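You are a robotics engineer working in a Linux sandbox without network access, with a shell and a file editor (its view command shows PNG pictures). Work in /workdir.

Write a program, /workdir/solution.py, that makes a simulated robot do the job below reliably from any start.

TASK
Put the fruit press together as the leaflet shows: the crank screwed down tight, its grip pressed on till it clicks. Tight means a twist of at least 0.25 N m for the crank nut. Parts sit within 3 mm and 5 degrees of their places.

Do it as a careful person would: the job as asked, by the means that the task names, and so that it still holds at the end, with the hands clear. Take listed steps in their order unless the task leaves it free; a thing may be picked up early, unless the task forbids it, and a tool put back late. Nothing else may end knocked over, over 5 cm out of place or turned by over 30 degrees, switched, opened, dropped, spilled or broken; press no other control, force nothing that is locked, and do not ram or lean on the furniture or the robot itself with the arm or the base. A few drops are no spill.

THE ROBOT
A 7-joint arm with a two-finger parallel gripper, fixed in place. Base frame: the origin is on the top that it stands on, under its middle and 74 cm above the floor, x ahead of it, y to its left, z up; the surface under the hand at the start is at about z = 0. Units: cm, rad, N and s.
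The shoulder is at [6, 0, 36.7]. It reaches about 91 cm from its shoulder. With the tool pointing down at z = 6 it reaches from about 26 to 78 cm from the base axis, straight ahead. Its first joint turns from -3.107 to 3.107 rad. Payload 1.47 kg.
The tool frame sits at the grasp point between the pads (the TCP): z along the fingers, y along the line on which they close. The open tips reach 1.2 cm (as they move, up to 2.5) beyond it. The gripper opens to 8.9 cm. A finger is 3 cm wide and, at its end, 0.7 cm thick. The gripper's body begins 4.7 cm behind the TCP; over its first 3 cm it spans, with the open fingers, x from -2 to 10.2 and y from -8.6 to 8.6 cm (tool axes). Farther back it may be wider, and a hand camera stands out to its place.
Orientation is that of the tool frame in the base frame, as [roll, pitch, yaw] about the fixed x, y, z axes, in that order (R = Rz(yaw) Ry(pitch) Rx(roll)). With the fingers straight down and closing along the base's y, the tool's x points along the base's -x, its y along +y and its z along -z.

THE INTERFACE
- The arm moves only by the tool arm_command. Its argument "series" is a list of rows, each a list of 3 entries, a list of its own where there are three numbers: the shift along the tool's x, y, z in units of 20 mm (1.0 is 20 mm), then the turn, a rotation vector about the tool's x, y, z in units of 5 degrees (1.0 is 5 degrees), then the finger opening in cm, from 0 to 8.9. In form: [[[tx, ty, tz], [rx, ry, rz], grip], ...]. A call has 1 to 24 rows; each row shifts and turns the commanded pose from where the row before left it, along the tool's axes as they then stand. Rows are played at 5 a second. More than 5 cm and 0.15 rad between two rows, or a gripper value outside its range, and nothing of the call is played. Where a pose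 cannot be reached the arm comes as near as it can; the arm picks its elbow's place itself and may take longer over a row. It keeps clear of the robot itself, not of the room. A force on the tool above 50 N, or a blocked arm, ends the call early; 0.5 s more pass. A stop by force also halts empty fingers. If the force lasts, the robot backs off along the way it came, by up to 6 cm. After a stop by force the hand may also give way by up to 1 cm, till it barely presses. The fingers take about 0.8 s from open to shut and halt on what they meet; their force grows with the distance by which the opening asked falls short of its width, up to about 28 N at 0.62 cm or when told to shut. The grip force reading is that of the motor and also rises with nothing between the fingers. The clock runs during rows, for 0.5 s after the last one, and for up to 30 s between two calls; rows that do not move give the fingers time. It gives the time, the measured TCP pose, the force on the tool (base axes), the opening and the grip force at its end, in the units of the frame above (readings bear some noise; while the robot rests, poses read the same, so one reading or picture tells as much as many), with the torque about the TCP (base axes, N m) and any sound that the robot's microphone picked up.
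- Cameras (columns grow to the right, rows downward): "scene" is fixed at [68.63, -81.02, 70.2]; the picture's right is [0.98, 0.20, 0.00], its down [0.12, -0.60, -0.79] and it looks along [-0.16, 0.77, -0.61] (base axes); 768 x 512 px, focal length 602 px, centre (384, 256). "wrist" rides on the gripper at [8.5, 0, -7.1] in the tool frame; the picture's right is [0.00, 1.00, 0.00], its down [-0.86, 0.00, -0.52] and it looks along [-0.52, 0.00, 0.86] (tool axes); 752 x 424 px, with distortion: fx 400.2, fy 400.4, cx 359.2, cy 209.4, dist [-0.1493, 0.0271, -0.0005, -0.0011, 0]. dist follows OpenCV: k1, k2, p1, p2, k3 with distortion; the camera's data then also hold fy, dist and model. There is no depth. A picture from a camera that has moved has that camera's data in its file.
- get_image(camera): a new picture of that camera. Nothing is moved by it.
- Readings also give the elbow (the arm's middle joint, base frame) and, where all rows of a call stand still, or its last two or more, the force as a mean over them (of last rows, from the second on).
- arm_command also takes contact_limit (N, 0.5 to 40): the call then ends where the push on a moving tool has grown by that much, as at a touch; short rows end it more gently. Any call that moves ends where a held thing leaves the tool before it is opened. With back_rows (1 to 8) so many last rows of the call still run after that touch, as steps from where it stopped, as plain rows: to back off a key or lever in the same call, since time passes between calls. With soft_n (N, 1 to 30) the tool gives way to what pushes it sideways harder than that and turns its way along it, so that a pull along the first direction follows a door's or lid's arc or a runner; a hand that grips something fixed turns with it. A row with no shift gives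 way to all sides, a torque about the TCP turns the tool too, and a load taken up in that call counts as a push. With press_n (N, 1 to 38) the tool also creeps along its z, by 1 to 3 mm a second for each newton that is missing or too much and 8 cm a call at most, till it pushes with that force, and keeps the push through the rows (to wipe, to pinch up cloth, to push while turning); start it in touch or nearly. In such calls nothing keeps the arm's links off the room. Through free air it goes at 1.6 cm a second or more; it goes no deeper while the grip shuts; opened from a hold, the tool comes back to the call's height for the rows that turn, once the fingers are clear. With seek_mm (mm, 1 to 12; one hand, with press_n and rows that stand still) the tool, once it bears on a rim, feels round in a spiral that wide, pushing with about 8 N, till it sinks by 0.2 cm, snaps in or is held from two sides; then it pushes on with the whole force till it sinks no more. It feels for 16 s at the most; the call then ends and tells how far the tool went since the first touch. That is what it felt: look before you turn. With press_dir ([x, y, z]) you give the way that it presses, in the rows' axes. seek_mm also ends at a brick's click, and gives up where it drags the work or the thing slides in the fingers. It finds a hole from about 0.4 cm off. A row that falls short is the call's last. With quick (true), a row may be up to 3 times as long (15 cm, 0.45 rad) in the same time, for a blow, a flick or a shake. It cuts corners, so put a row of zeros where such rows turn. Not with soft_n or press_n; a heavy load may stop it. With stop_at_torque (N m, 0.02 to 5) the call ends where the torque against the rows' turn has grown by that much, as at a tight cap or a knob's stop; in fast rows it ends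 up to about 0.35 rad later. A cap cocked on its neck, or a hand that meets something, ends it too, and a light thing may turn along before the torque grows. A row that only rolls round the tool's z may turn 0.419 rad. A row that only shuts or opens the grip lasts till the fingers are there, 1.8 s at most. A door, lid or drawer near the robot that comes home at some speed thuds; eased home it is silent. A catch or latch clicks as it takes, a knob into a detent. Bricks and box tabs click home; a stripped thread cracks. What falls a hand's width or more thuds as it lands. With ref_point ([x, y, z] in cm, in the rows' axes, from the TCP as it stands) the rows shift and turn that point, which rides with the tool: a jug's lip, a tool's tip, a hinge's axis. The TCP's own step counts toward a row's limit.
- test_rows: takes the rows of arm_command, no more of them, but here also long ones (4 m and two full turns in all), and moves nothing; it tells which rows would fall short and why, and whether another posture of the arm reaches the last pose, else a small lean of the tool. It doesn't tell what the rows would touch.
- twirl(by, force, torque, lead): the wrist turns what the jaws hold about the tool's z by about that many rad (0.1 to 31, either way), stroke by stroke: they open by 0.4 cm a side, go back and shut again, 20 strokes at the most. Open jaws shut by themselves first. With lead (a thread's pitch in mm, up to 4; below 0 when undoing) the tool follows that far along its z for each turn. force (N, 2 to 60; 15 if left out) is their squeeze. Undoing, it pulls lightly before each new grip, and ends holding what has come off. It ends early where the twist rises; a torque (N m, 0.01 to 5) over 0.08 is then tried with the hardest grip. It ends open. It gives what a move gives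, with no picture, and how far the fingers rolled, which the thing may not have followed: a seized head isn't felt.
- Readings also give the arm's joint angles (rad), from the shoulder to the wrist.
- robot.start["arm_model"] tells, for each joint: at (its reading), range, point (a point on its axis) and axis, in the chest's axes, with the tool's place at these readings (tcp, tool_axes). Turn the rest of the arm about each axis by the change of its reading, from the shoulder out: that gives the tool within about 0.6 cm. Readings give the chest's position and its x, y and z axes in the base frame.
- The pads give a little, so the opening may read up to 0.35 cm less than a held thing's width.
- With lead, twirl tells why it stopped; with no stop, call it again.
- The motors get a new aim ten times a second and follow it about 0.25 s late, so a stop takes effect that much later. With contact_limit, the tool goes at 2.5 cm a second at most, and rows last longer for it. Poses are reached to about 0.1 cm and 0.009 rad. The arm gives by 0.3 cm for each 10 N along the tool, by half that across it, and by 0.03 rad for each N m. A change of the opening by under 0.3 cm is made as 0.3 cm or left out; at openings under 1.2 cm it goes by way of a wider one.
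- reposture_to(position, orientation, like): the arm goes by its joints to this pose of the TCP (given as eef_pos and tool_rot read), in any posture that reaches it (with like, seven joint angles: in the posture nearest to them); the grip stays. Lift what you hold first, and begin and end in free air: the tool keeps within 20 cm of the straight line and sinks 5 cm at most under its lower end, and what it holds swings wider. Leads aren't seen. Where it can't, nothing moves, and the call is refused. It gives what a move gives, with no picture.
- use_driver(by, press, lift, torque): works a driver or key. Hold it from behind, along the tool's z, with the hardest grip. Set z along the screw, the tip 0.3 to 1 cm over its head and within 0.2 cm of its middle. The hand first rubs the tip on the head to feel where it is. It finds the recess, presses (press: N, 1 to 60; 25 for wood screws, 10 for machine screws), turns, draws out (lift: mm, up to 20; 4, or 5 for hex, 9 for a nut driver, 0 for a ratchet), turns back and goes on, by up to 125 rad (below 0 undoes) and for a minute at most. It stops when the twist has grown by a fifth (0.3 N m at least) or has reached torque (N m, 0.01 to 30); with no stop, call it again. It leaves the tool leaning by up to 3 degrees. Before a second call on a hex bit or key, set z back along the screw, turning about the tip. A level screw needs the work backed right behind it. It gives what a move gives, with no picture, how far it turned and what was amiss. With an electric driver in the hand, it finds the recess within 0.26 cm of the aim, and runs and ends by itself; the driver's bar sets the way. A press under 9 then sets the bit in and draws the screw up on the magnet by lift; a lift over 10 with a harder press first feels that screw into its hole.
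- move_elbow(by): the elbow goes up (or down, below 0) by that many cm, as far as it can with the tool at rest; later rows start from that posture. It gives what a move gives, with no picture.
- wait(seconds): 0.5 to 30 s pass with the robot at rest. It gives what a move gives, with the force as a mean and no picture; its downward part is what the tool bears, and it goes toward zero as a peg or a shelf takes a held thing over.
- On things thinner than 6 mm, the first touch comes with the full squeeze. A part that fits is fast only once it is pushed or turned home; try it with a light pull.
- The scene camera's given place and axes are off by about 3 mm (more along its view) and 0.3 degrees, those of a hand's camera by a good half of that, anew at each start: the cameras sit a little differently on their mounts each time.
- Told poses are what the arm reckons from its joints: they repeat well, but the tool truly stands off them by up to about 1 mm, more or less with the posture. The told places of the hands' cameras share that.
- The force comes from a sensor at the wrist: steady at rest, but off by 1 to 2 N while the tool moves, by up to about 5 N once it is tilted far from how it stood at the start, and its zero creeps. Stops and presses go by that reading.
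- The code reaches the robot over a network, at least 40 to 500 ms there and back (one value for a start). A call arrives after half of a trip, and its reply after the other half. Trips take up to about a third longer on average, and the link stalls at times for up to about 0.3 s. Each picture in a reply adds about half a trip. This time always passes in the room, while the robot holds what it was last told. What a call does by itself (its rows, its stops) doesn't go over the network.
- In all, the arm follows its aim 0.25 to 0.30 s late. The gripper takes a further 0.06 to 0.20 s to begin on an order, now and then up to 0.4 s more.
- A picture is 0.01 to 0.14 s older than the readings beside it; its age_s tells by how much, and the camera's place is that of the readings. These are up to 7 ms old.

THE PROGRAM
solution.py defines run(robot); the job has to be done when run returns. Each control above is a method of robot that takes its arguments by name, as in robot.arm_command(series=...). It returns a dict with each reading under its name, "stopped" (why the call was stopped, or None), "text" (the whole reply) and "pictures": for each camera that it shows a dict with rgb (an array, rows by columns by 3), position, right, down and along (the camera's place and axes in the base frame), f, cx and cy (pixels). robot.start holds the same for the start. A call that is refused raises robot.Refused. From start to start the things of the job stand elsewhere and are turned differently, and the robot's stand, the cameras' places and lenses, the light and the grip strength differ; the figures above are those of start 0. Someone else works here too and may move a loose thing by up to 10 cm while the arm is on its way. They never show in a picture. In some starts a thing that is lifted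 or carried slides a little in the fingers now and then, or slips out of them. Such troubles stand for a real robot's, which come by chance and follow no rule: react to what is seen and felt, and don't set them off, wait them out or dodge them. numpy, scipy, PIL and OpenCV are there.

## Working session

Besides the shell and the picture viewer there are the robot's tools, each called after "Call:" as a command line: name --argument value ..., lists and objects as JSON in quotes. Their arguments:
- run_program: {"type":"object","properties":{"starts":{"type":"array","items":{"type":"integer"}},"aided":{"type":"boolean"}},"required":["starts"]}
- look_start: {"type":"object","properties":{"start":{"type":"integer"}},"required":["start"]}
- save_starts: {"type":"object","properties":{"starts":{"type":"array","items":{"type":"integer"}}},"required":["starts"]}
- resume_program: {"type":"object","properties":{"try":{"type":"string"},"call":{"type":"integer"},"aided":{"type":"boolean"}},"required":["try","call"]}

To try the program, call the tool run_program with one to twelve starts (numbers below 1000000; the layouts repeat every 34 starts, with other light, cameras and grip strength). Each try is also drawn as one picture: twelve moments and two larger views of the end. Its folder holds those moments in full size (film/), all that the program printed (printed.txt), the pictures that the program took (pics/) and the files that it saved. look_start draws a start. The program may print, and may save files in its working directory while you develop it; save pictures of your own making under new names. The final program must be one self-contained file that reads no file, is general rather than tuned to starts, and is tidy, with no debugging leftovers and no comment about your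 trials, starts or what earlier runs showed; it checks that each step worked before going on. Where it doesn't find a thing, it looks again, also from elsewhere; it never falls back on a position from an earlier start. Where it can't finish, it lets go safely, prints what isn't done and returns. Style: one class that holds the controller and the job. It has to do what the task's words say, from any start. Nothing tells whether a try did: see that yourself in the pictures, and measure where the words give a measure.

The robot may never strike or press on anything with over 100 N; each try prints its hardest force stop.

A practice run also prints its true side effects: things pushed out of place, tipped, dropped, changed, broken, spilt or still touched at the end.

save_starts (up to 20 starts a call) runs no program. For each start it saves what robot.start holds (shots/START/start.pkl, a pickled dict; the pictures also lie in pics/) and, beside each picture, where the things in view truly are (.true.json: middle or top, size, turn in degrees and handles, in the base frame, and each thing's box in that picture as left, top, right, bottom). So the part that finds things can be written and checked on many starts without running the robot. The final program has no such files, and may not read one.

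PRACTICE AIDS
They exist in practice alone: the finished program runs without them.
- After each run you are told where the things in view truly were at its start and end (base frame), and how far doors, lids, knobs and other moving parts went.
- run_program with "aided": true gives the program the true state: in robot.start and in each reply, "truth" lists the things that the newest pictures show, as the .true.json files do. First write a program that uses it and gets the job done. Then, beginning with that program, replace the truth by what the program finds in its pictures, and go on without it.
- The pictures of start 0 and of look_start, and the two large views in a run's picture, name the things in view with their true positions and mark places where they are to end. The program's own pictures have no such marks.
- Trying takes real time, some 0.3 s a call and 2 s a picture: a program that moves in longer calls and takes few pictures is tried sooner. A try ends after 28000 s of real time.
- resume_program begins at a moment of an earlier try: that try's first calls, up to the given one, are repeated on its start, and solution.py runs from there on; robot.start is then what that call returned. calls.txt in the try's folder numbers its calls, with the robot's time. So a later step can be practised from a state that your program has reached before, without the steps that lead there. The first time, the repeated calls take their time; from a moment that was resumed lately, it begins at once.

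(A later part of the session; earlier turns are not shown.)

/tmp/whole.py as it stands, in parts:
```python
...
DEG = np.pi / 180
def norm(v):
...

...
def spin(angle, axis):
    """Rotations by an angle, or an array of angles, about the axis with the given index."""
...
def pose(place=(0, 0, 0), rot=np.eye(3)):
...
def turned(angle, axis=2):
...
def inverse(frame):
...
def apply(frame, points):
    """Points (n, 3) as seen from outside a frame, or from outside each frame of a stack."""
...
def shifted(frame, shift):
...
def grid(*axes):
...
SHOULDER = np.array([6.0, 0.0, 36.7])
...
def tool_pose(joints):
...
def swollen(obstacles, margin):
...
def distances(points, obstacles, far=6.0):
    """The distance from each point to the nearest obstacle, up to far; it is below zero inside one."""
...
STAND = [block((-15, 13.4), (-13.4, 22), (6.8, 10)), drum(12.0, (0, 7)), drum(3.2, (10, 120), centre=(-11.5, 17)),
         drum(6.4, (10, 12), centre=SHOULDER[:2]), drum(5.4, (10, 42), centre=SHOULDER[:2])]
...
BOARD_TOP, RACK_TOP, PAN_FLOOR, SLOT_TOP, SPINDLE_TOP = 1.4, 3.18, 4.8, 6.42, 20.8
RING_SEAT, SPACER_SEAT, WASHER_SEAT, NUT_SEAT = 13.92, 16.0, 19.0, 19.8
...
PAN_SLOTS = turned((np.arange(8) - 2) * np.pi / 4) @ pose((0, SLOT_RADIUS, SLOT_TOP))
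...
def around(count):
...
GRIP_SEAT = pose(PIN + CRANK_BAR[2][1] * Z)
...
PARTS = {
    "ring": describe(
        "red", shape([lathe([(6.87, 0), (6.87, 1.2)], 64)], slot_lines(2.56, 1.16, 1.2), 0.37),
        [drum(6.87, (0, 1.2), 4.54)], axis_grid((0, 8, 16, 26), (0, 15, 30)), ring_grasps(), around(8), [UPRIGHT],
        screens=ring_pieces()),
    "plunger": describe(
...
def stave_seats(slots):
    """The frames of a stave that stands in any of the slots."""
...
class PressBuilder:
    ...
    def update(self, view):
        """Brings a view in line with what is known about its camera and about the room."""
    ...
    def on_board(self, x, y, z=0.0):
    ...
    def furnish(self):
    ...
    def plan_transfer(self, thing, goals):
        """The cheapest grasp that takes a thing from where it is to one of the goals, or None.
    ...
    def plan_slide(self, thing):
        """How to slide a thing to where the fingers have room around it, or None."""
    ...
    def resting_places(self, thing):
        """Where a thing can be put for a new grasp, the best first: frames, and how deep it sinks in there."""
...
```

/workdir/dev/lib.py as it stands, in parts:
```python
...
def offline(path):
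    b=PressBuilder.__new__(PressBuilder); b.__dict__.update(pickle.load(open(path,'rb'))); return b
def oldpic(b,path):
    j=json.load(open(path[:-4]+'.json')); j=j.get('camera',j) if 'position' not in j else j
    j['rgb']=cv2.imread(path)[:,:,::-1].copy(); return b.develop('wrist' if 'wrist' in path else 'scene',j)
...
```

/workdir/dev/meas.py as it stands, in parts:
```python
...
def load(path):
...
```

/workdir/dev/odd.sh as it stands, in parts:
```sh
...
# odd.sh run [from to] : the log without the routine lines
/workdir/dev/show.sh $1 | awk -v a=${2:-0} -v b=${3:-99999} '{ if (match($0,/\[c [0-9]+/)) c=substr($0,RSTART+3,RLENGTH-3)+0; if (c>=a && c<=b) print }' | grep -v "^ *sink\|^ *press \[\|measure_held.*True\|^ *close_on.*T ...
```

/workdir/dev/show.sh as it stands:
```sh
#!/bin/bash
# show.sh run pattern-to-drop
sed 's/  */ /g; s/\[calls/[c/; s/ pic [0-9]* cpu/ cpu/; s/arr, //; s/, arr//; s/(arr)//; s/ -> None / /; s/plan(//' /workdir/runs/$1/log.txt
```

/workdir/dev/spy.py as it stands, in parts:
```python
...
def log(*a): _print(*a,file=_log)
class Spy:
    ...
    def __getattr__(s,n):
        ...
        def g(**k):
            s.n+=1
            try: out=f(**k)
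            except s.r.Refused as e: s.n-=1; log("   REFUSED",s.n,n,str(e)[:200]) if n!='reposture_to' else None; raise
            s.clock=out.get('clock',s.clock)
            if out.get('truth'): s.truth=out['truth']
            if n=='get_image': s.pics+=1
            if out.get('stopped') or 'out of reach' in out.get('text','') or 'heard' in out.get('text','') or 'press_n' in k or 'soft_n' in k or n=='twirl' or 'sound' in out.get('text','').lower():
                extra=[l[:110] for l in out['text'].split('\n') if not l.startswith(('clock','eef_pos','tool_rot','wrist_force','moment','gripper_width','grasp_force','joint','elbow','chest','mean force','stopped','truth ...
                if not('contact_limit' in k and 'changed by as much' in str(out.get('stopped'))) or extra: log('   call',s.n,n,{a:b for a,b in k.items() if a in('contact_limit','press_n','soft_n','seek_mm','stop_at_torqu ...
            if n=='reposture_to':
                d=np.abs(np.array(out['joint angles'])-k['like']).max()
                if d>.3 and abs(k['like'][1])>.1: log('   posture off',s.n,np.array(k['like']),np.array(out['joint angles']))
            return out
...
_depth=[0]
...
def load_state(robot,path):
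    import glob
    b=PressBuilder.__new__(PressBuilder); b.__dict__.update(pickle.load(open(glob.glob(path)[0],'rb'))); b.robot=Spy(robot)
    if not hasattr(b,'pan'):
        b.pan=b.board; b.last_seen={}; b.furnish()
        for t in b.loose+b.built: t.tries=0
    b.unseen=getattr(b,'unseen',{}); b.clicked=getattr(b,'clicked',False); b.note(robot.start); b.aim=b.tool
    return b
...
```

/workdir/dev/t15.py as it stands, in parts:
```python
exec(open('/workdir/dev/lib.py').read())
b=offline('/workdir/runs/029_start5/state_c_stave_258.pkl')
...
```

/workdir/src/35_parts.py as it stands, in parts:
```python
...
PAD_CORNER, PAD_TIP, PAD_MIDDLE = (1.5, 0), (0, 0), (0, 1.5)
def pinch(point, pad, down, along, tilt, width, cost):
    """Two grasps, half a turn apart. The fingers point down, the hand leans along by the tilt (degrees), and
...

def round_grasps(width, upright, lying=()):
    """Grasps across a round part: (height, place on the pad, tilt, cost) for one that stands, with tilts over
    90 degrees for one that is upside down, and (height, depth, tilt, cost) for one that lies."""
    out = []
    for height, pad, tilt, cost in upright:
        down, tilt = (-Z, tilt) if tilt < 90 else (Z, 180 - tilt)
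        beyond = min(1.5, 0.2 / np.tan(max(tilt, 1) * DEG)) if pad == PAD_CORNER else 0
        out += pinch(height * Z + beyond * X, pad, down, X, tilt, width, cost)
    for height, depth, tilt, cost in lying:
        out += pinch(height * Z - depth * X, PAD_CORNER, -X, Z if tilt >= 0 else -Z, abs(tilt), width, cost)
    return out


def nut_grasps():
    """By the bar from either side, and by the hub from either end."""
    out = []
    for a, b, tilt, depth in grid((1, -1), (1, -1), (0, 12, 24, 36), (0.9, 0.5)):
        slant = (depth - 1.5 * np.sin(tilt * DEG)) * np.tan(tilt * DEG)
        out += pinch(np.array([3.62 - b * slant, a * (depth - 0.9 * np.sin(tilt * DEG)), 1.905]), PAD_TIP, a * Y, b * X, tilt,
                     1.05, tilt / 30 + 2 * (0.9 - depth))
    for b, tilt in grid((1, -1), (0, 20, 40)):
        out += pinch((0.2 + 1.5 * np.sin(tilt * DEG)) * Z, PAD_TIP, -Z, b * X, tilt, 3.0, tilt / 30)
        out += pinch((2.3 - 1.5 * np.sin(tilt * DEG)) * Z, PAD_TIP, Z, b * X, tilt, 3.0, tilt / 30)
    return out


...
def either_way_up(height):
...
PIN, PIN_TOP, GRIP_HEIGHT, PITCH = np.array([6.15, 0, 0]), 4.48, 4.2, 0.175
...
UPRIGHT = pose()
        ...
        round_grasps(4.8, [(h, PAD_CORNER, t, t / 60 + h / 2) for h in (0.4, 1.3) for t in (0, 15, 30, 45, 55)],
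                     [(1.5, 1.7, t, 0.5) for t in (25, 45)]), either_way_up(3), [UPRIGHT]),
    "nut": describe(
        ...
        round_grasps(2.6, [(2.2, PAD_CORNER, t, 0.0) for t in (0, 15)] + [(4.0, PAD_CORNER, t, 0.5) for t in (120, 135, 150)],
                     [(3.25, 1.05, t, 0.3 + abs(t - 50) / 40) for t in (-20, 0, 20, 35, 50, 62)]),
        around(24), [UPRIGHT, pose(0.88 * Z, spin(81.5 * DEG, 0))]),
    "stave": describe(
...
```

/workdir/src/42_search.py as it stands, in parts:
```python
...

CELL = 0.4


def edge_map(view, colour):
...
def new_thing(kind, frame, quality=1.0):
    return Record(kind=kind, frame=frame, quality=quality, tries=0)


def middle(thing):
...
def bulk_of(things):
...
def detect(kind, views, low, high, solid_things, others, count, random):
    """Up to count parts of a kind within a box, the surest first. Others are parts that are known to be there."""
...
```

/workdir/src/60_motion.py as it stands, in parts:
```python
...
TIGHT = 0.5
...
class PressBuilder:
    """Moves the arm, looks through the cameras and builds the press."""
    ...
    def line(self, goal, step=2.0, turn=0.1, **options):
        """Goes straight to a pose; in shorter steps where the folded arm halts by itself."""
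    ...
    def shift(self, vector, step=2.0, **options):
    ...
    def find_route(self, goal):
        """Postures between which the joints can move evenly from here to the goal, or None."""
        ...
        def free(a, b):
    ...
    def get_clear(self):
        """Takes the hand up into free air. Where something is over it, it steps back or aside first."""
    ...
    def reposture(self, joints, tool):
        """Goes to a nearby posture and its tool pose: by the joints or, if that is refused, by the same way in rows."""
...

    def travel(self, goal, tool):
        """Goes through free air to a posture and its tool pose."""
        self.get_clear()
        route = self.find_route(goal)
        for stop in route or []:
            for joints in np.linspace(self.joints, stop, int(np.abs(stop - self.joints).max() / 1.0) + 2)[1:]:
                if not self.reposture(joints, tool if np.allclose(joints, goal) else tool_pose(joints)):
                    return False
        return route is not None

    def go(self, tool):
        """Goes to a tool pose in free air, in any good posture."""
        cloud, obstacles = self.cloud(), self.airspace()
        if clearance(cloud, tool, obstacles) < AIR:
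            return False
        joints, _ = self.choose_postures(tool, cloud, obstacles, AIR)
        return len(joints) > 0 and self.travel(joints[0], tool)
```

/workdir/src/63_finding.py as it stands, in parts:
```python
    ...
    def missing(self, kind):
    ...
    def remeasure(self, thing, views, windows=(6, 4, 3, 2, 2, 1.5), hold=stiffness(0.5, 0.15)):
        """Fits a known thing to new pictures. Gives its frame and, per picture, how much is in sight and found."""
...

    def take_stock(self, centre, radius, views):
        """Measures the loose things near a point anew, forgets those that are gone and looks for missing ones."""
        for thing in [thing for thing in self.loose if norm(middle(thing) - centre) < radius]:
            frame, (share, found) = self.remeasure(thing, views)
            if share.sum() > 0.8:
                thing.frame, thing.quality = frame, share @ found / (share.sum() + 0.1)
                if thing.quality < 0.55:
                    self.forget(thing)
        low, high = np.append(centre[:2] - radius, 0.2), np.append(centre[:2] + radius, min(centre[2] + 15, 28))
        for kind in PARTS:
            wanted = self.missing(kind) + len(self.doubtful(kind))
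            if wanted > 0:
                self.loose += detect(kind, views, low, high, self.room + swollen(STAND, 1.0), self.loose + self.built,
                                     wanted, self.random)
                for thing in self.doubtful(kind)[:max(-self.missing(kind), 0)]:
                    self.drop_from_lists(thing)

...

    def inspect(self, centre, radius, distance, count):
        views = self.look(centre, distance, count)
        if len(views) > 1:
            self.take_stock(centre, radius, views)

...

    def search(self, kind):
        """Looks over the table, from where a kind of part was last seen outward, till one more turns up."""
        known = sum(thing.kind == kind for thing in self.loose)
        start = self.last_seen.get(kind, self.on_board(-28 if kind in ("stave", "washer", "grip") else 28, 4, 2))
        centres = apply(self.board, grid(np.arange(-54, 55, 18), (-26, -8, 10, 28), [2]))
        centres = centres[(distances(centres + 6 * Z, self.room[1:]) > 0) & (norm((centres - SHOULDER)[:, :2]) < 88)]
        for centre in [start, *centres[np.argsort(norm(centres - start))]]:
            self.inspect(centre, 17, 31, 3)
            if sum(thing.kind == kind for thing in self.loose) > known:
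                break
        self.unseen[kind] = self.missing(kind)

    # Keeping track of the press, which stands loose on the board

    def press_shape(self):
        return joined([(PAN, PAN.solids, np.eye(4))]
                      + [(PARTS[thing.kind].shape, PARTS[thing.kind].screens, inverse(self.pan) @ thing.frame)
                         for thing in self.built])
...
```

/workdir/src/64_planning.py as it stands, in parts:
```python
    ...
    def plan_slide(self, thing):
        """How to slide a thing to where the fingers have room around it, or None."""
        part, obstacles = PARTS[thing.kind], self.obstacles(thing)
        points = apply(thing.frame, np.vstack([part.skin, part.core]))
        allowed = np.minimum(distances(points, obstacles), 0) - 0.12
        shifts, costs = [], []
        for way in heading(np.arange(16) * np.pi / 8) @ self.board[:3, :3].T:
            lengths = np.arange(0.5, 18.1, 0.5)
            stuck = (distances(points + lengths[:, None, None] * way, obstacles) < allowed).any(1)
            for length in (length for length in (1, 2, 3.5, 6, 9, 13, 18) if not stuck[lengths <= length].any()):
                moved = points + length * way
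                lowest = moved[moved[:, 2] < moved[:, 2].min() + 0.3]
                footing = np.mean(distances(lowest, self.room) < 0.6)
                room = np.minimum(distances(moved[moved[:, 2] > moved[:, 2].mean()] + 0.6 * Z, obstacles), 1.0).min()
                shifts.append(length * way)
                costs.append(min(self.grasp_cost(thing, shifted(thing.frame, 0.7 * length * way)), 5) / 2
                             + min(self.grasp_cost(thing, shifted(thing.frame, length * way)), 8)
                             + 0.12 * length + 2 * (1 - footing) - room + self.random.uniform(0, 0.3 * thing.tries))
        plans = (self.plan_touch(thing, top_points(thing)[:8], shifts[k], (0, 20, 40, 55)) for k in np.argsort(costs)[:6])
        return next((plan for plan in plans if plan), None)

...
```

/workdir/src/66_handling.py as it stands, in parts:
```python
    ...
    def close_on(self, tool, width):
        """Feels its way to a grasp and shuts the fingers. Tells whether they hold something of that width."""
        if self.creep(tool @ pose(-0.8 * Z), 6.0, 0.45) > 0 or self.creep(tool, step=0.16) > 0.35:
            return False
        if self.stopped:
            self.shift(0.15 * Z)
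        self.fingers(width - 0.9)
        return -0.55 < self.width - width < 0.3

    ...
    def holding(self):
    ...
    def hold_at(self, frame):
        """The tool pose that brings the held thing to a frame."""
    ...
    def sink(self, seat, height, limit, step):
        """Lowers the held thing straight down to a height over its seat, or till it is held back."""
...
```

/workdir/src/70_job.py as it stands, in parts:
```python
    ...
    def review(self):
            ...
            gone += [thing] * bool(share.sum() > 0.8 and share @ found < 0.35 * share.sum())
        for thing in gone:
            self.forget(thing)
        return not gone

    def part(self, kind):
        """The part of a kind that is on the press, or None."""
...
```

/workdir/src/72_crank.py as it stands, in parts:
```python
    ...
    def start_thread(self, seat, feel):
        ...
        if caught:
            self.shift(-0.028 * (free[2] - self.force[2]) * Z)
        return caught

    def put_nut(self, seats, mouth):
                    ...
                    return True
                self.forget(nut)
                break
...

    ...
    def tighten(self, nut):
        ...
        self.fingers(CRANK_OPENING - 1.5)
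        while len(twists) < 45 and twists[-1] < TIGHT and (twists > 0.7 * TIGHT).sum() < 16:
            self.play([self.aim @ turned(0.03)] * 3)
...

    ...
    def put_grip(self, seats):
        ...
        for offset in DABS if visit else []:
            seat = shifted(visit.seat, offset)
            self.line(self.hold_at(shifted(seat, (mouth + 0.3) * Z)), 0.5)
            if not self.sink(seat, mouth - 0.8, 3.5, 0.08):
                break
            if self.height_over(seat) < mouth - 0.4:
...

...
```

```bash
cd /workdir; python3 - <<'E'
p='src/63_finding.py'; s=open(p).read()
a=s.index('    def take_stock'); b=s.index('    def inspect')
s=s[:a]+'''    def doubtful(self, kind):
        """The loose things of a kind that have never been seen well, the worst first."""
        return sorted((thing for thing in self.loose if thing.kind == kind and not thing.sure), key=lambda thing: thing.quality)

    def take_stock(self, centre, radius, views):
        """Measures the loose things near a point anew, gives up those that are gone and looks for missing ones."""
        for thing in [thing for thing in self.loose if norm(middle(thing) - centre) < radius]:
            frame, (share, found) = self.remeasure(thing, views)
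            if share.sum() > 0.8:
                thing.frame, thing.quality = frame, share @ found / (share.sum() + 0.1)
                thing.sure |= thing.quality > SURE
                if thing.quality < 0.55:
                    self.give_up(thing)
        low, high = np.append(centre[:2] - radius, 0.2), np.append(centre[:2] + radius, min(centre[2] + 15, 28))
        for kind in PARTS:
            wanted = self.missing(kind) + len(self.doubtful(kind))
            if wanted > 0:
                self.loose += detect(kind, views, low, high, self.room + swollen(STAND, 1.0), self.loose + self.built,
                                     wanted, self.random)
                for thing in self.doubtful(kind)[:max(-self.missing(kind), 0)]:
                    self.forget(thing)

    def forget(self, thing):
        self.loose = [other for other in self.loose if other is not thing]
        self.built = [other for other in self.built if other is not thing]

    def give_up(self, thing):
        """Forgets a thing that isn't where it was. If it had been seen well, the search for it will begin there."""
        self.forget(thing)
        if thing.sure:
            self.last_seen[thing.kind] = middle(thing)

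'''+s[b:]
a=s.index('    def search'); b=s.index('    # Keeping track of the press')
s=s[:a]+'''    def search(self, kind):
        """Looks over the table, from where a kind of part was last seen outward, till one more turns up."""
        start = self.last_seen.get(kind, self.on_board(-28 if kind in ("stave", "washer", "grip") else 28, 4, 2))
        centres = apply(self.board, grid(np.arange(-54, 55, 18), (-26, -8, 10, 28), [2]))
        centres = centres[(distances(centres + 6 * Z, self.room[1:]) > 0) & (norm((centres - SHOULDER)[:, :2]) < 88)]
        for centre in [start, *centres[np.argsort(norm(centres - start))]]:
            known = list(self.loose)
            self.inspect(centre, 17, 31, 3)
            finds = [thing for thing in self.loose if thing.kind == kind and not among(thing, known)]
            for thing in finds:
                if thing.quality < 0.75:
                    self.inspect(middle(thing), 9, 24, 3)
            if any(among(thing, self.loose) for thing in finds) or not (self.missing(kind) or self.doubtful(kind)):
                break
        self.unseen[kind] = self.missing(kind)

'''+s[b:]
open(p,'w').write(s)

p='src/42_search.py'; s=open(p).read()
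s=s.replace('''    return Record(kind=kind, frame=frame, quality=quality, tries=0)
''','''    return Record(kind=kind, frame=frame, quality=quality, sure=quality > SURE, tries=0)


def among(thing, things):
    return any(other is thing for other in things)
''').replace('CELL = 0.4\n','CELL = 0.4\nSURE = 0.65\n')
open(p,'w').write(s)
p='src/70_job.py'; s=open(p).read()
s=s.replace('''        for thing in gone:
            self.forget(thing)''','''        for thing in gone:
            self.give_up(thing)''')
open(p,'w').write(s)
p='src/72_crank.py'; s=open(p).read()
s=s.replace('self.forget(nut)','self.give_up(nut)')
open(p,'w').write(s)
p='dev/lib.py'; s=open(p).read()
s=s.replace("b.__dict__.update(pickle.load(open(path,'rb'))); return b","b.__dict__.update(pickle.load(open(path,'rb')))\n    for t in b.loose+b.built: t.sure=getattr(t,'sure',True)\n    return b")
open(p,'w').write(s)
p='dev/spy.py'; s=open(p).read()
s=s.replace("    b.unseen=getattr(b,'unseen',{});","    for t in b.loose+b.built: t.sure=getattr(t,'sure',True)\n    b.unseen=getattr(b,'unseen',{});")
open(p,'w').write(s)
E
cat > dev/t16.py <<'E'
exec(open('/workdir/dev/lib.py').read())
kind=sys.argv[1]; N=int(sys.argv[2]); rng=np.random.default_rng(1); part=PARTS[kind]
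step={'stave':3,'ring':4,'plunger':5,'spacer':6,'washer':7,'nut':8,'grip':9}[kind]
B=[offline(glob.glob(f'/workdir/runs/029_start{s}/state_s{step}_*.pkl')[0]) for s in (0,1,2,3,5,6)]
def stance(v):
    if v=='lying': return {'grip':part.stances[-1],'spacer':pose(2.38*Z,spin(np.pi/2,0)),'plunger':pose(4.2*Z,spin(104.5*DEG,0))}[kind]
    if v=='over': return pose({'ring':1.2,'plunger':11.2,'grip':4.2}[kind]*Z,spin(np.pi,0))
    return part.stances[rng.integers(len(part.stances))] if kind=='nut' else part.stances[0]
v=sys.argv[3] if len(sys.argv)>3 else ''
res=[]; t0=time.time()
while len(res)<N:
    b=B[len(res)%6]; b.loose=[]; b.furnish()
    x,y=rng.uniform(-48,48),rng.uniform(-22,23)
    edge=max(abs(x)-42,abs(y-2.5)-16)
    f=b.board@pose((x,y,(BOARD_TOP if edge<0 else 0)+.02))@turned(rng.uniform(0,7))@stance(v)
    pts=apply(f,np.vstack([part.skin,part.core]))
    if abs(edge)<1.5 or distances(pts,b.room+bulk_of(b.built)).min()<-.05: continue
    t=new_thing(kind,f); b.loose=[t]
    seats={'grip':lambda:b.part('nut').frame@GRIP_SEAT@around(24),'stave':lambda:b.pan@stave_seats(PAN_SLOTS[5:6]),'ring':lambda:b.pan@pose(RING_SEAT*Z)@around(8),
      'nut':lambda:b.pan@pose(SPINDLE_TOP*Z)@around(24)}.get(kind,lambda:b.pan@pose({'plunger':PAN_FLOOR,'spacer':SPACER_SEAT,'washer':WASHER_SEAT}[kind]*Z)@around(24))()
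    r='direct' if b.plan_transfer(t,seats) else 'away' if any(b.plan_transfer(t,p) for p,_ in b.resting_places(t)) else 'slide' if b.plan_slide(t) else 'NONE'
    res.append(r)
    if r in('slide','NONE'): print(r,len(res)%6,np.round([x,y]),'base',middle(t)[:2].round(),'r %.0f'%norm((middle(t)-SHOULDER)[:2]),'gap %.1f'%distances(pts+.3*Z,b.room[1:]).min(),flush=True)
print(kind,v,{k:res.count(k) for k in set(res)},round(time.time()-t0))
E
python3 dev/t16.py grip 80 lying & python3 dev/t16.py washer 80 > /tmp/w.txt; wait; cat /tmp/w.txt
```

```text
NONE 3 [-28. -10.] base [13. 13.] r 15 gap 0.3
slide 5 [  2. -17.] base [ 14. -35.] r 36 gap 0.9
slide 1 [-44.   2.] base [14. 34.] r 35 gap 1.1
slide 4 [ 45. -15.] base [ 17. -34.] r 36 gap 0.5
slide 5 [22.  7.] base [ 39. -57.] r 66 gap 0.3
slide 4 [-13.  -2.] base [30. 22.] r 32 gap 0.1
slide 4 [-29.  22.] base [51. 40.] r 61 gap 0.9
NONE 0 [-11.   1.] base [49.  9.] r 44 gap 0.2
NONE 1 [-36. -12.] base [ 9. 19.] r 19 gap 0.3
slide 2 [-11.  14.] base [44. 19.] r 42 gap 0.3
NONE 3 [-44. -14.] base [ 3. 19.] r 19 gap 0.0
slide 2 [-11. -21.] base [19. -9.] r 16 gap 6.0
slide 3 [-37.  -1.] base [15. 23.] r 25 gap 0.3
slide 4 [13.  6.] base [34. -3.] r 28 gap 0.3
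NONE 1 [-46. -19.] base [-4. 17.] r 20 gap 3.3
slide 3 [45. -1.] base [ 71. -33.] r 73 gap 0.3
NONE 3 [-29. -11.] base [15. 15.] r 17 gap 0.3
grip lying {'NONE': 6, 'slide': 11, 'direct': 63} 162
NONE 4 [ -4. -16.] base [14. 14.] r 17 gap 0.8
NONE 3 [-36. -12.] base [ 9. 17.] r 17 gap 0.3
NONE 1 [-46. -19.] base [-3. 19.] r 21 gap 5.0
NONE 1 [-44. -19.] base [-2. 17.] r 19 gap 3.8
washer  {'NONE': 4, 'direct': 76} 158
```

```bash
cd /workdir; python3 - <<'E'
p='src/35_parts.py'; s=open(p).read()
s=s.replace('''def nut_grasps():''','''def endwise_grasps(length, depth):
    """Grasps by the ends of a round part that lies; they serve to take it out of a corner."""
    return sum((pinch(length / 2 * Z - depth * X + min(1.5, 0.1 / np.tan(max(tilt, 1) * DEG)) * side * Y, PAD_CORNER, -X,
                      side * Y, tilt, length, 2 + tilt / 40) for side, tilt in grid((1, -1), (0, 15, 30, 45))), [])


def lying(height, tilt):
    """The frame of a round part that lies on its side, with its x upward."""
    return pose(height * Z, spin(tilt * DEG, 0) @ spin(np.pi / 2, 2))


def nut_grasps():''')
s=s.replace('''[(1.5, 1.7, t, 0.5) for t in (25, 45)]), either_way_up(3), [UPRIGHT]),''','''[(1.5, 1.7, t, 0.5) for t in (25, 45)]) + endwise_grasps(3.0, 1.5),
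        either_way_up(3), [UPRIGHT, lying(2.38, 90)]),''')
s=s.replace('''for t in (-20, 0, 20, 35, 50, 62)]),
        around(24), [UPRIGHT, pose(0.88 * Z, spin(81.5 * DEG, 0))]),''','''for t in (-20, 0, 20, 35, 50, 62)])
        + endwise_grasps(GRIP_HEIGHT, 0.5), around(24), [UPRIGHT, lying(0.88, 81.5)]),''')
s=s.replace("def round_grasps(width, upright, lying=()):","def round_grasps(width, upright, on_side=()):").replace("for height, depth, tilt, cost in lying:","for height, depth, tilt, cost in on_side:")
open(p,'w').write(s)
E
python3 dev/t16.py grip 80 lying & python3 dev/t16.py spacer 60 lying > /tmp/w.txt; wait; cat /tmp/w.txt
```

```text
NONE 3 [-28. -10.] base [13. 13.] r 15 gap 0.3
NONE 1 [-36. -12.] base [ 9. 19.] r 19 gap 0.3
NONE 3 [-44. -14.] base [ 3. 19.] r 19 gap 0.0
NONE 1 [-46. -19.] base [-4. 17.] r 20 gap 3.2
NONE 3 [-29. -11.] base [15. 15.] r 17 gap 0.3
grip lying {'NONE': 5, 'away': 12, 'direct': 63} 146
NONE 3 [-36. -12.] base [ 9. 18.] r 18 gap 0.3
spacer lying {'away': 1, 'NONE': 1, 'direct': 58} 151
```

```bash
cd /workdir; dev/odd.sh 029_start2 | head -120
```

```text
=== STEP 0 call 0 clock 0
=== STEP 1 call 29 clock 50.0
=== STEP 2 call 54 clock 101.9
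 take(stave g156 w1.0 c1.5 tilt 20/20 open 3.2/3.2)) -> True [c 60-69] 
fit_part(stave, 1.50) -> True [c 55-82] 
 plan_transfer(stave[-12.91 -0.09 1.89] t90 q0.86) [c 93-92] 
 plan_transfer(stave[-12.91 -0.09 1.89] t90 q0.86) [c 93-92] 
 plan_transfer(stave[-12.91 -0.09 1.89] t90 q0.86) [c 93-92] 
 plan_slide(stave[-12.91 -0.09 1.89] t90 q0.86) -> touch(tilt 0 shift [-0.71 -0.71 0. ]) [c 93-92] 
 slide(stave[-13.58 -0.75 1.89] t90 q0.86) -> True [c 93-105] 
 take(stave g81 w3.3 c3.8 tilt 36/50 open 5.5/5.5)) -> True [c 115-127] 
fit_part(stave, 1.50) -> True [c 83-141] 
 take(stave g57 w3.3 c3.5 tilt 32/60 open 5.5/5.5)) -> True [c 149-159] 
fit_part(stave, 1.50) -> True [c 142-173] 
 plan_transfer(stave[-13.42 -0.66 1.9 ] t90 q0.92) [c 186-185] 
 plan_transfer(stave[-13.42 -0.66 1.9 ] t90 q0.92) [c 186-185] 
 plan_transfer(stave[-13.42 -0.66 1.9 ] t90 q0.92) [c 186-185] 
 plan_slide(stave[-13.42 -0.66 1.9 ] t90 q0.92) -> touch(tilt 0 shift [-0.71 -0.71 0. ]) [c 186-185] 
 slide(stave[-14.09 -1.27 1.9 ] t90 q0.92) -> True [c 186-193] 
 plan_transfer(stave[-33.29 2.68 3.77] t88 q0.85) [c 205-204] 
 plan_transfer(stave[-33.29 2.68 3.77] t88 q0.85) [c 205-204] 
 plan_transfer(stave[-33.29 2.68 3.77] t88 q0.85) [c 205-204] 
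 plan_slide(stave[-33.29 2.68 3.77] t88 q0.85) [c 205-204] 
 slide(stave[-33.29 2.68 3.77] t88 q0.85) -> False [c 205-204] 
 plan_transfer(stave[-32.84 4.18 4.97] t89 q0.56) [c 205-204] 
 plan_transfer(stave[-32.84 4.18 4.97] t89 q0.56) [c 205-204] 
 plan_slide(stave[-32.84 4.18 4.97] t89 q0.56) -> touch(tilt 20 shift [-1.41 1.41 0. ]) [c 205-204] 
 slide(stave[-34.15 5.44 4.97] t89 q0.56) -> True [c 205-213] 
 take(stave g87 w3.3 c5.0 tilt 40/50 open 5.5/5.5)) -> True [c 225-236] 
fit_part(stave, 1.50) -> True [c 174-250] 
review() -> True [c 251-262] 
=== STEP 3 call 262 clock 536.6
 plan_transfer(stave[-34.6 3.86 3.61] t90 q0.93) [c 276-275] 
 take(stave g48 w3.3 c2.7 tilt 30/60 open 5.5/5.5)) -> True [c 276-286] 
 set_down(1.50) -> True [c 287-299] 
 take(stave g128 w1.0 c1.2 tilt 20/20 open 3.2/3.2)) -> True [c 309-319] 
fit_part(stave, 1.50) -> True [c 263-331] 
 plan_transfer(stave[-21.43 7.59 1.94] t90 q0.78) [c 340-339] 
 plan_transfer(stave[-21.43 7.59 1.94] t90 q0.78) [c 340-339] 
 plan_transfer(stave[-21.43 7.59 1.94] t90 q0.78) [c 340-339] 
 plan_slide(stave[-21.43 7.59 1.94] t90 q0.78) -> touch(tilt 0 shift [9. 0. 0.]) [c 340-339] 
 slide(stave[-12.41 7.72 1.94] t90 q0.78) -> True [c 340-347] 
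 take(stave g35 w3.3 c4.3 tilt 15/75 open 4.7/5.5)) -> True [c 360-371] 
fit_part(stave, 1.50) -> True [c 332-385] 
 plan_slide(stave[-13.85 -1. 1.9 ] t90 q0.87) -> touch(tilt 0 shift [0.38 0.92 0. ]) [c 399-398] 
 slide(stave[-13.5 -0.08 1.9 ] t90 q0.87) -> True [c 399-407] 
 take(stave g35 w3.3 c5.2 tilt 15/75 open 4.7/5.5)) -> True [c 420-433] 
 call 447 arm_command {'seek_mm': 4, 'press_n': 6} F [ 0.2 -0.9 1.1] M [-0.03 0.11 0.08] w 3.31 | stopped in row 3: it sank and bears again, or is held from two sides | [
fit_part(stave, 1.50) -> True [c 386-450] 
 search(stave) [c 451-484] 
 take(stave g156 w1.0 c1.6 tilt 20/20 open 3.2/3.2)) -> True [c 491-501] 
fit_part(stave, 1.50) -> True [c 451-516] 
review() -> True [c 517-527] 
=== STEP 4 call 527 clock 1061.3
 take(ring g45 w2.6 c3.3 tilt 18/18 open 4.8/4.8)) -> True [c 535-545] 
fit_part(ring, 1.50) -> True [c 528-558] 
=== STEP 5 call 558 clock 1118.0
 take(plunger g17 w3.2 c3.5 tilt 36/50 open 5.4/5.4)) -> True [c 565-574] 
fit_part(plunger, 16.00) -> True [c 559-591] 
=== STEP 6 call 591 clock 1181.6
 take(spacer g0 w4.8 c0.8 tilt 0/0 open 7.0/7.0)) -> True [c 599-608] 
fit_part(spacer, 4.80) -> True [c 592-622] 
=== STEP 7 call 622 clock 1245.3
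 take(washer g0 w3.4 c1.2 tilt 1/0 open 5.6/5.6)) -> True [c 634-646] 
 call 649 arm_command {} F [ 0.4 -0.5 0.4] M [ 0.05 0.03 -0.01] w 2.28 | stopped in row 11: the held thing left the tool | ['heard: thud']
 TRAVEL FAILED 649 [-0.4 1.1 1.68 1.94 1.97 -0.99 -0.05] [-0.05 -0.28 0.06 2.52 -0.01 0.9 1.33] stopped in row 11: the held thing left the tool; t
 bring_over(2.60) [c 647-649] 
 bring_over(2.60) [c 650-649] 
 bring_over(2.60) [c 650-649] 
 search(washer) [c 650-662] 
 take(washer g6 w3.4 c2.8 tilt 31/32 open 5.6/5.6)) -> True [c 669-679] 
fit_part(washer, 1.80) -> True [c 623-692] 
=== STEP 8 call 692 clock 1387.9
 take(nut g41 w1.1 c4.0 tilt 6/90 open 3.2/3.2)) -> True [c 701-710] 
 start_thread(False) -> True [c 717-724] 
fit_part(nut, 0.00, ) -> True [c 693-734] 
 call 743 arm_command {'stop_at_torque': 0.07} F [ 0. -0.4 0.3] M [ 0.08 0. -0.04] w 3.44 | stopped in row 16: the torque grew by the amount asked | []
 push_round(nut[ 1.8 0.67 23.06] t0 q1.00) -> True [c 743-744] 
 tighten(nut[ 0.92 -1.66 23.03] t0 q1.00) -> False [c 750-796] 
 call 882 arm_command {'stop_at_torque': 0.07} F [0.6 0.1 0.5] M [ 0. 0.06 -0.04] w 3.55 | stopped in row 18: the torque grew by the amount asked | []
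 push_round(nut[-0.88 -1.64 22.05] t0 q1.00) -> True [c 882-883] 
 tighten(nut[-1.86 -0.39 22.04] t0 q1.00) -> True [c 889-914] 
screw_down() -> True [c 735-922] 
=== STEP 9 call 922 clock 1869.0
plan_transfer(grip[-27.97 -7.1 2.61] t81 q0.90) [c 937-936] 
plan_transfer(grip[-27.97 -7.1 2.61] t81 q0.90) [c 937-936] 
plan_transfer(grip[-27.97 -7.1 2.61] t81 q0.90) [c 937-936] 
 plan_slide(grip[-27.97 -7.1 2.61] t81 q0.90) -> touch(tilt 20 shift [5.54 2.3 0. ]) [c 937-936] 
slide(grip[-22.36 -4.79 2.61] t81 q0.90) -> True [c 937-944] 
plan_transfer(grip[-27.57 -7.09 2.6 ] t81 q0.93) [c 965-964] 
plan_transfer(grip[-27.57 -7.09 2.6 ] t81 q0.93) [c 965-964] 
plan_transfer(grip[-27.57 -7.09 2.6 ] t81 q0.93) [c 965-964] 
 plan_slide(grip[-27.57 -7.09 2.6 ] t81 q0.93) -> touch(tilt 20 shift [4.24 4.24 0. ]) [c 965-964] 
slide(grip[-23.4 -2.89 2.6 ] t81 q0.93) -> True [c 965-972] 
plan_transfer(grip[-27.59 -7.06 2.6 ] t81 q0.91) [c 990-989] 
plan_transfer(grip[-27.59 -7.06 2.6 ] t81 q0.91) [c 990-989] 
plan_transfer(grip[-27.59 -7.06 2.6 ] t81 q0.91) [c 990-989] 
 plan_slide(grip[-27.59 -7.06 2.6 ] t81 q0.91) -> touch(tilt 20 shift [ 12.73 -12.73 0. ]) [c 990-989] 
slide(grip[-14.83 -19.77 2.6 ] t81 q0.91) -> True [c 990-1002] 
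 call 1003 arm_command {'contact_limit': 12} F [ 0.4 -0.1 0.1] M [ 0. 0.03 -0.04] w 0.0 | None | ["out of reach, approached as far as the arm can: row 4 (row 4: the arm w
search(grip) [c 1030-1039] 
take(grip g15 w2.6 c4.6 tilt 13/70 open 4.8/4.8)) -> True [c 1047-1058] 
 call 1060 arm_command {} F [0.5 0.1 0.3] M [-0.06 0.03 -0.01] w 2.56 | None | ['out of reach, approached as far as the arm can: row 11 (row 11: joint 1, 7 at its end (1 
 TRAVEL FAILED 1060 [ 3.06 -0.69 -1.54 1.87 2.51 -0.76 -3.08] [ 0.65 -0.02 0.11 2.45 -0.83 1.65 -0.55] 
 bring_over(2.85) [c 1059-1060] 
put_grip [c 1059-1060] 
 bring_over(0.80) [c 1062-1061] 
 set_down(0.00) -> False [c 1062-1061] 
 bring_over(0.80) [c 1062-1061] 
 set_down(0.00) -> False [c 1062-1061] 
 lay_down() [c 1062-1070] 
search(grip) [c 1079-1089] 
take(grip g19 w2.6 c2.3 tilt 41/40 open 4.8/4.8)) -> True [c 1097-1107] 
put_grip [c 1108-1119] 
 call 1141 arm_command {'press_n': np.float64(14.899999999999999)} F [-4.7 -0.4 14.7] M [-0.03 0.26 -0.04] w 0.0 | None | ['heard: snap']
press_on(grip[-5.01 -3.64 24.62] t1 q0.84, [36.31 0.95 26.72], 38) [c 1132-1142] 
=== STEP 10 call 1154 clock 2340.7
 tighten(nut[-1.95 -0.03 22.15] t0 q1.00) -> True [c 1163-1186] 
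screw_down() -> True [c 1155-1194] 
=== STEP 11 call 1194 clock 2404.5
```

```bash
cd /workdir; python3 - <<'E'
p='src/60_motion.py'; s=open(p).read()
a=s.index('    def travel'); b=s.index('    def go(')
s=s[:a]+'''    def travel(self, goal, tool):
        """Goes through free air to a posture and its tool pose. Where the arm strays from the route, it finds a new one."""
        for _ in range(3):
            self.get_clear()
            route = self.find_route(goal)
            if route is None:
                return False
            ends = [self.joints, *route]
            stops = [joints for a, b in zip(ends, route) for joints in np.linspace(a, b, int(np.abs(b - a).max()) + 2)[1:]]
            for joints in stops:
                arrived = self.reposture(joints, tool if joints is stops[-1] else tool_pose(joints))
                if self.stopped:
                    return False
                if not arrived or np.abs(self.joints - joints).max() > 0.7:
                    break
            if arrived and joints is stops[-1]:
                return True
        return False

'''+s[b:]
open(p,'w').write(s)

p='src/64_planning.py'; s=open(p).read()
s=s.replace("+ 0.12 * length + 2 * (1 - footing) - room + self.random.uniform(0, 0.3 * thing.tries))",
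            "+ 0.12 * length + 2 * (1 - footing) - room + thing.tries * (0.6 / length + self.random.uniform(0, 0.3)))")
open(p,'w').write(s)

p='src/72_crank.py'; s=open(p).read()
s=s.replace("while len(twists) < 45 and twists[-1] < TIGHT and (twists > 0.7 * TIGHT).sum() < 16:",
            "while len(twists) < (45 if twists[-1] > 0.1 else 16) and twists[-1] < TIGHT and (twists > 0.7 * TIGHT).sum() < 16:")
s=s.replace('''            seat = shifted(visit.seat, offset)
            self.line(self.hold_at(shifted(seat, (mouth + 0.3) * Z)), 0.5)
            if not self.sink(seat, mouth - 0.8, 3.5, 0.08):''','''            seat = shifted(visit.seat, offset)
            if self.holding():
                self.line(self.hold_at(shifted(seat, (mouth + 0.3) * Z)), 0.5)
            if not self.sink(seat, mouth - 0.8, 3.5, 0.08):''')
s=s.replace('''            self.shift(-0.028 * (free[2] - self.force[2]) * Z)
        return caught''','''            self.shift(-0.028 * (free[2] - self.force[2]) * Z)
        return caught and self.holding()''')
open(p,'w').write(s)

p='src/66_handling.py'; s=open(p).read()
s=s.replace('''        if self.creep(tool @ pose(-0.8 * Z), 6.0, 0.45) > 0 or self.creep(tool, step=0.16) > 0.35:
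            return False
''','''        if self.creep(tool @ pose(-0.8 * Z), 6.0, 0.45) > 0 or all(self.creep(tool, step=0.16) > 0.35 for _ in range(2)):
            return False
''')
open(p,'w').write(s)

p='dev/spy.py'; s=open(p).read()
s=s.replace("log(\"   REFUSED\",s.n,n,str(e)[:200]) if n!='reposture_to' else None; raise","log(\"   REFUSED\" if n!='reposture_to' else '   refused',s.n,n,str(e)[:200]); raise")
s+='''_creep=PressBuilder.creep
def creep(b,goal,*a,**k):
    o=_creep(b,goal,*a,**k)
    if o>0 and b.held is None and b.opening>0: log(' '*_depth[0],'creep stop left %.2f at'%o,(inverse(b.board)@b.tool)[:3,3],'call',b.robot.n,b.force,b.stopped[:150])
    return o
PressBuilder.creep=creep
'''
open(p,'w').write(s)
E
sed -i 's/grep -v "^ \*sink/grep -v "^ *refused\\|^ *sink/' dev/odd.sh; cat dev/odd.sh; grep -n "TravelFailed\|def tighten" -A12 src/72_crank.py | head -20; grep "tighten" -B3 runs/029_start1/log.txt | head; ./build.sh spy.py all.py
```

```text
#!/bin/bash
# odd.sh run [from to] : the log without the routine lines
/workdir/dev/show.sh $1 | awk -v a=${2:-0} -v b=${3:-99999} '{ if (match($0,/\[c [0-9]+/)) c=substr($0,RSTART+3,RLENGTH-3)+0; if (c>=a && c<=b) print }' | grep -v "^ *refused\|^ *sink\|^ *press \[\|measure_held.*True\|^ *close_on.*True\|^ *sight.*-> \[\|^ *let_go\|^ *put_aside\|^ *bring_over.*visit\|^ *seen_in True\|^ *confirm.*True\|^ *insert.*True\|^ *crank True\|^ *push_round.*False\|^ *plan_transfer.*-> \|^ *inspect\|call.*press_n.*None | \[\]\|^ *touch.*-> \[" | sed 's/ cpu [0-9]*//; s/<bound.*>>//; s/; the commanded pose.*|/ |/' | cut -c1-${W:-170}
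84:    def tighten(self, nut):
85-        """Grips the hub and turns it by small steps. Tells whether the twist rose to tight."""
86-        self.rest()
87-        free, before, twists = self.moment[2], self.joints[6], np.zeros(1)
88-        self.fingers(CRANK_OPENING - 1.5)
89-        while len(twists) < (45 if twists[-1] > 0.1 else 16) and twists[-1] < TIGHT and (twists > 0.7 * TIGHT).sum() < 16:
90-            self.play([self.aim @ turned(0.03)] * 3)
91-            twists = np.append(twists, self.moment[2] - free)
92-        nut.frame = nut.frame @ turned(before - self.joints[6])
93-        self.fingers(CRANK_OPENING)
94-        return twists[-1] > 0.7 * TIGHT
95-
96-    def screw_down(self, met=False):
   call 709 arm_command {'stop_at_torque': 0.07} F [-2.6  0.  -0.1] M [ 0.01 -0.4   0.02] w 3.43 | stopped in row 19: the torque grew by the amount asked; the commanded pose is now the meas | []
 push_round(nut[ 1.29  1.34 22.  ] t0 q1.00) -> True [calls 709-710 pic 142 cpu 0] 
  crank True 1 [-0.1  -0.07 19.77] yaw 38 call 712
 tighten(nut[ 1.79 -0.16 22.01] t0 q1.00) -> True [calls 716-743 pic 143 cpu 0] 
--
=== STEP 10 call 826 clock 1390.6
put_aside() -> None [calls 827-826 pic 161 cpu 0] 
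  crank True 1 [-0.07 -0.03 19.86] yaw 23 call 830
 tighten(nut[ 1.79 -0.34 22.1 ] t0 q1.00) -> True [calls 834-856 pic 162 cpu 0] 
2433 solution.py
```

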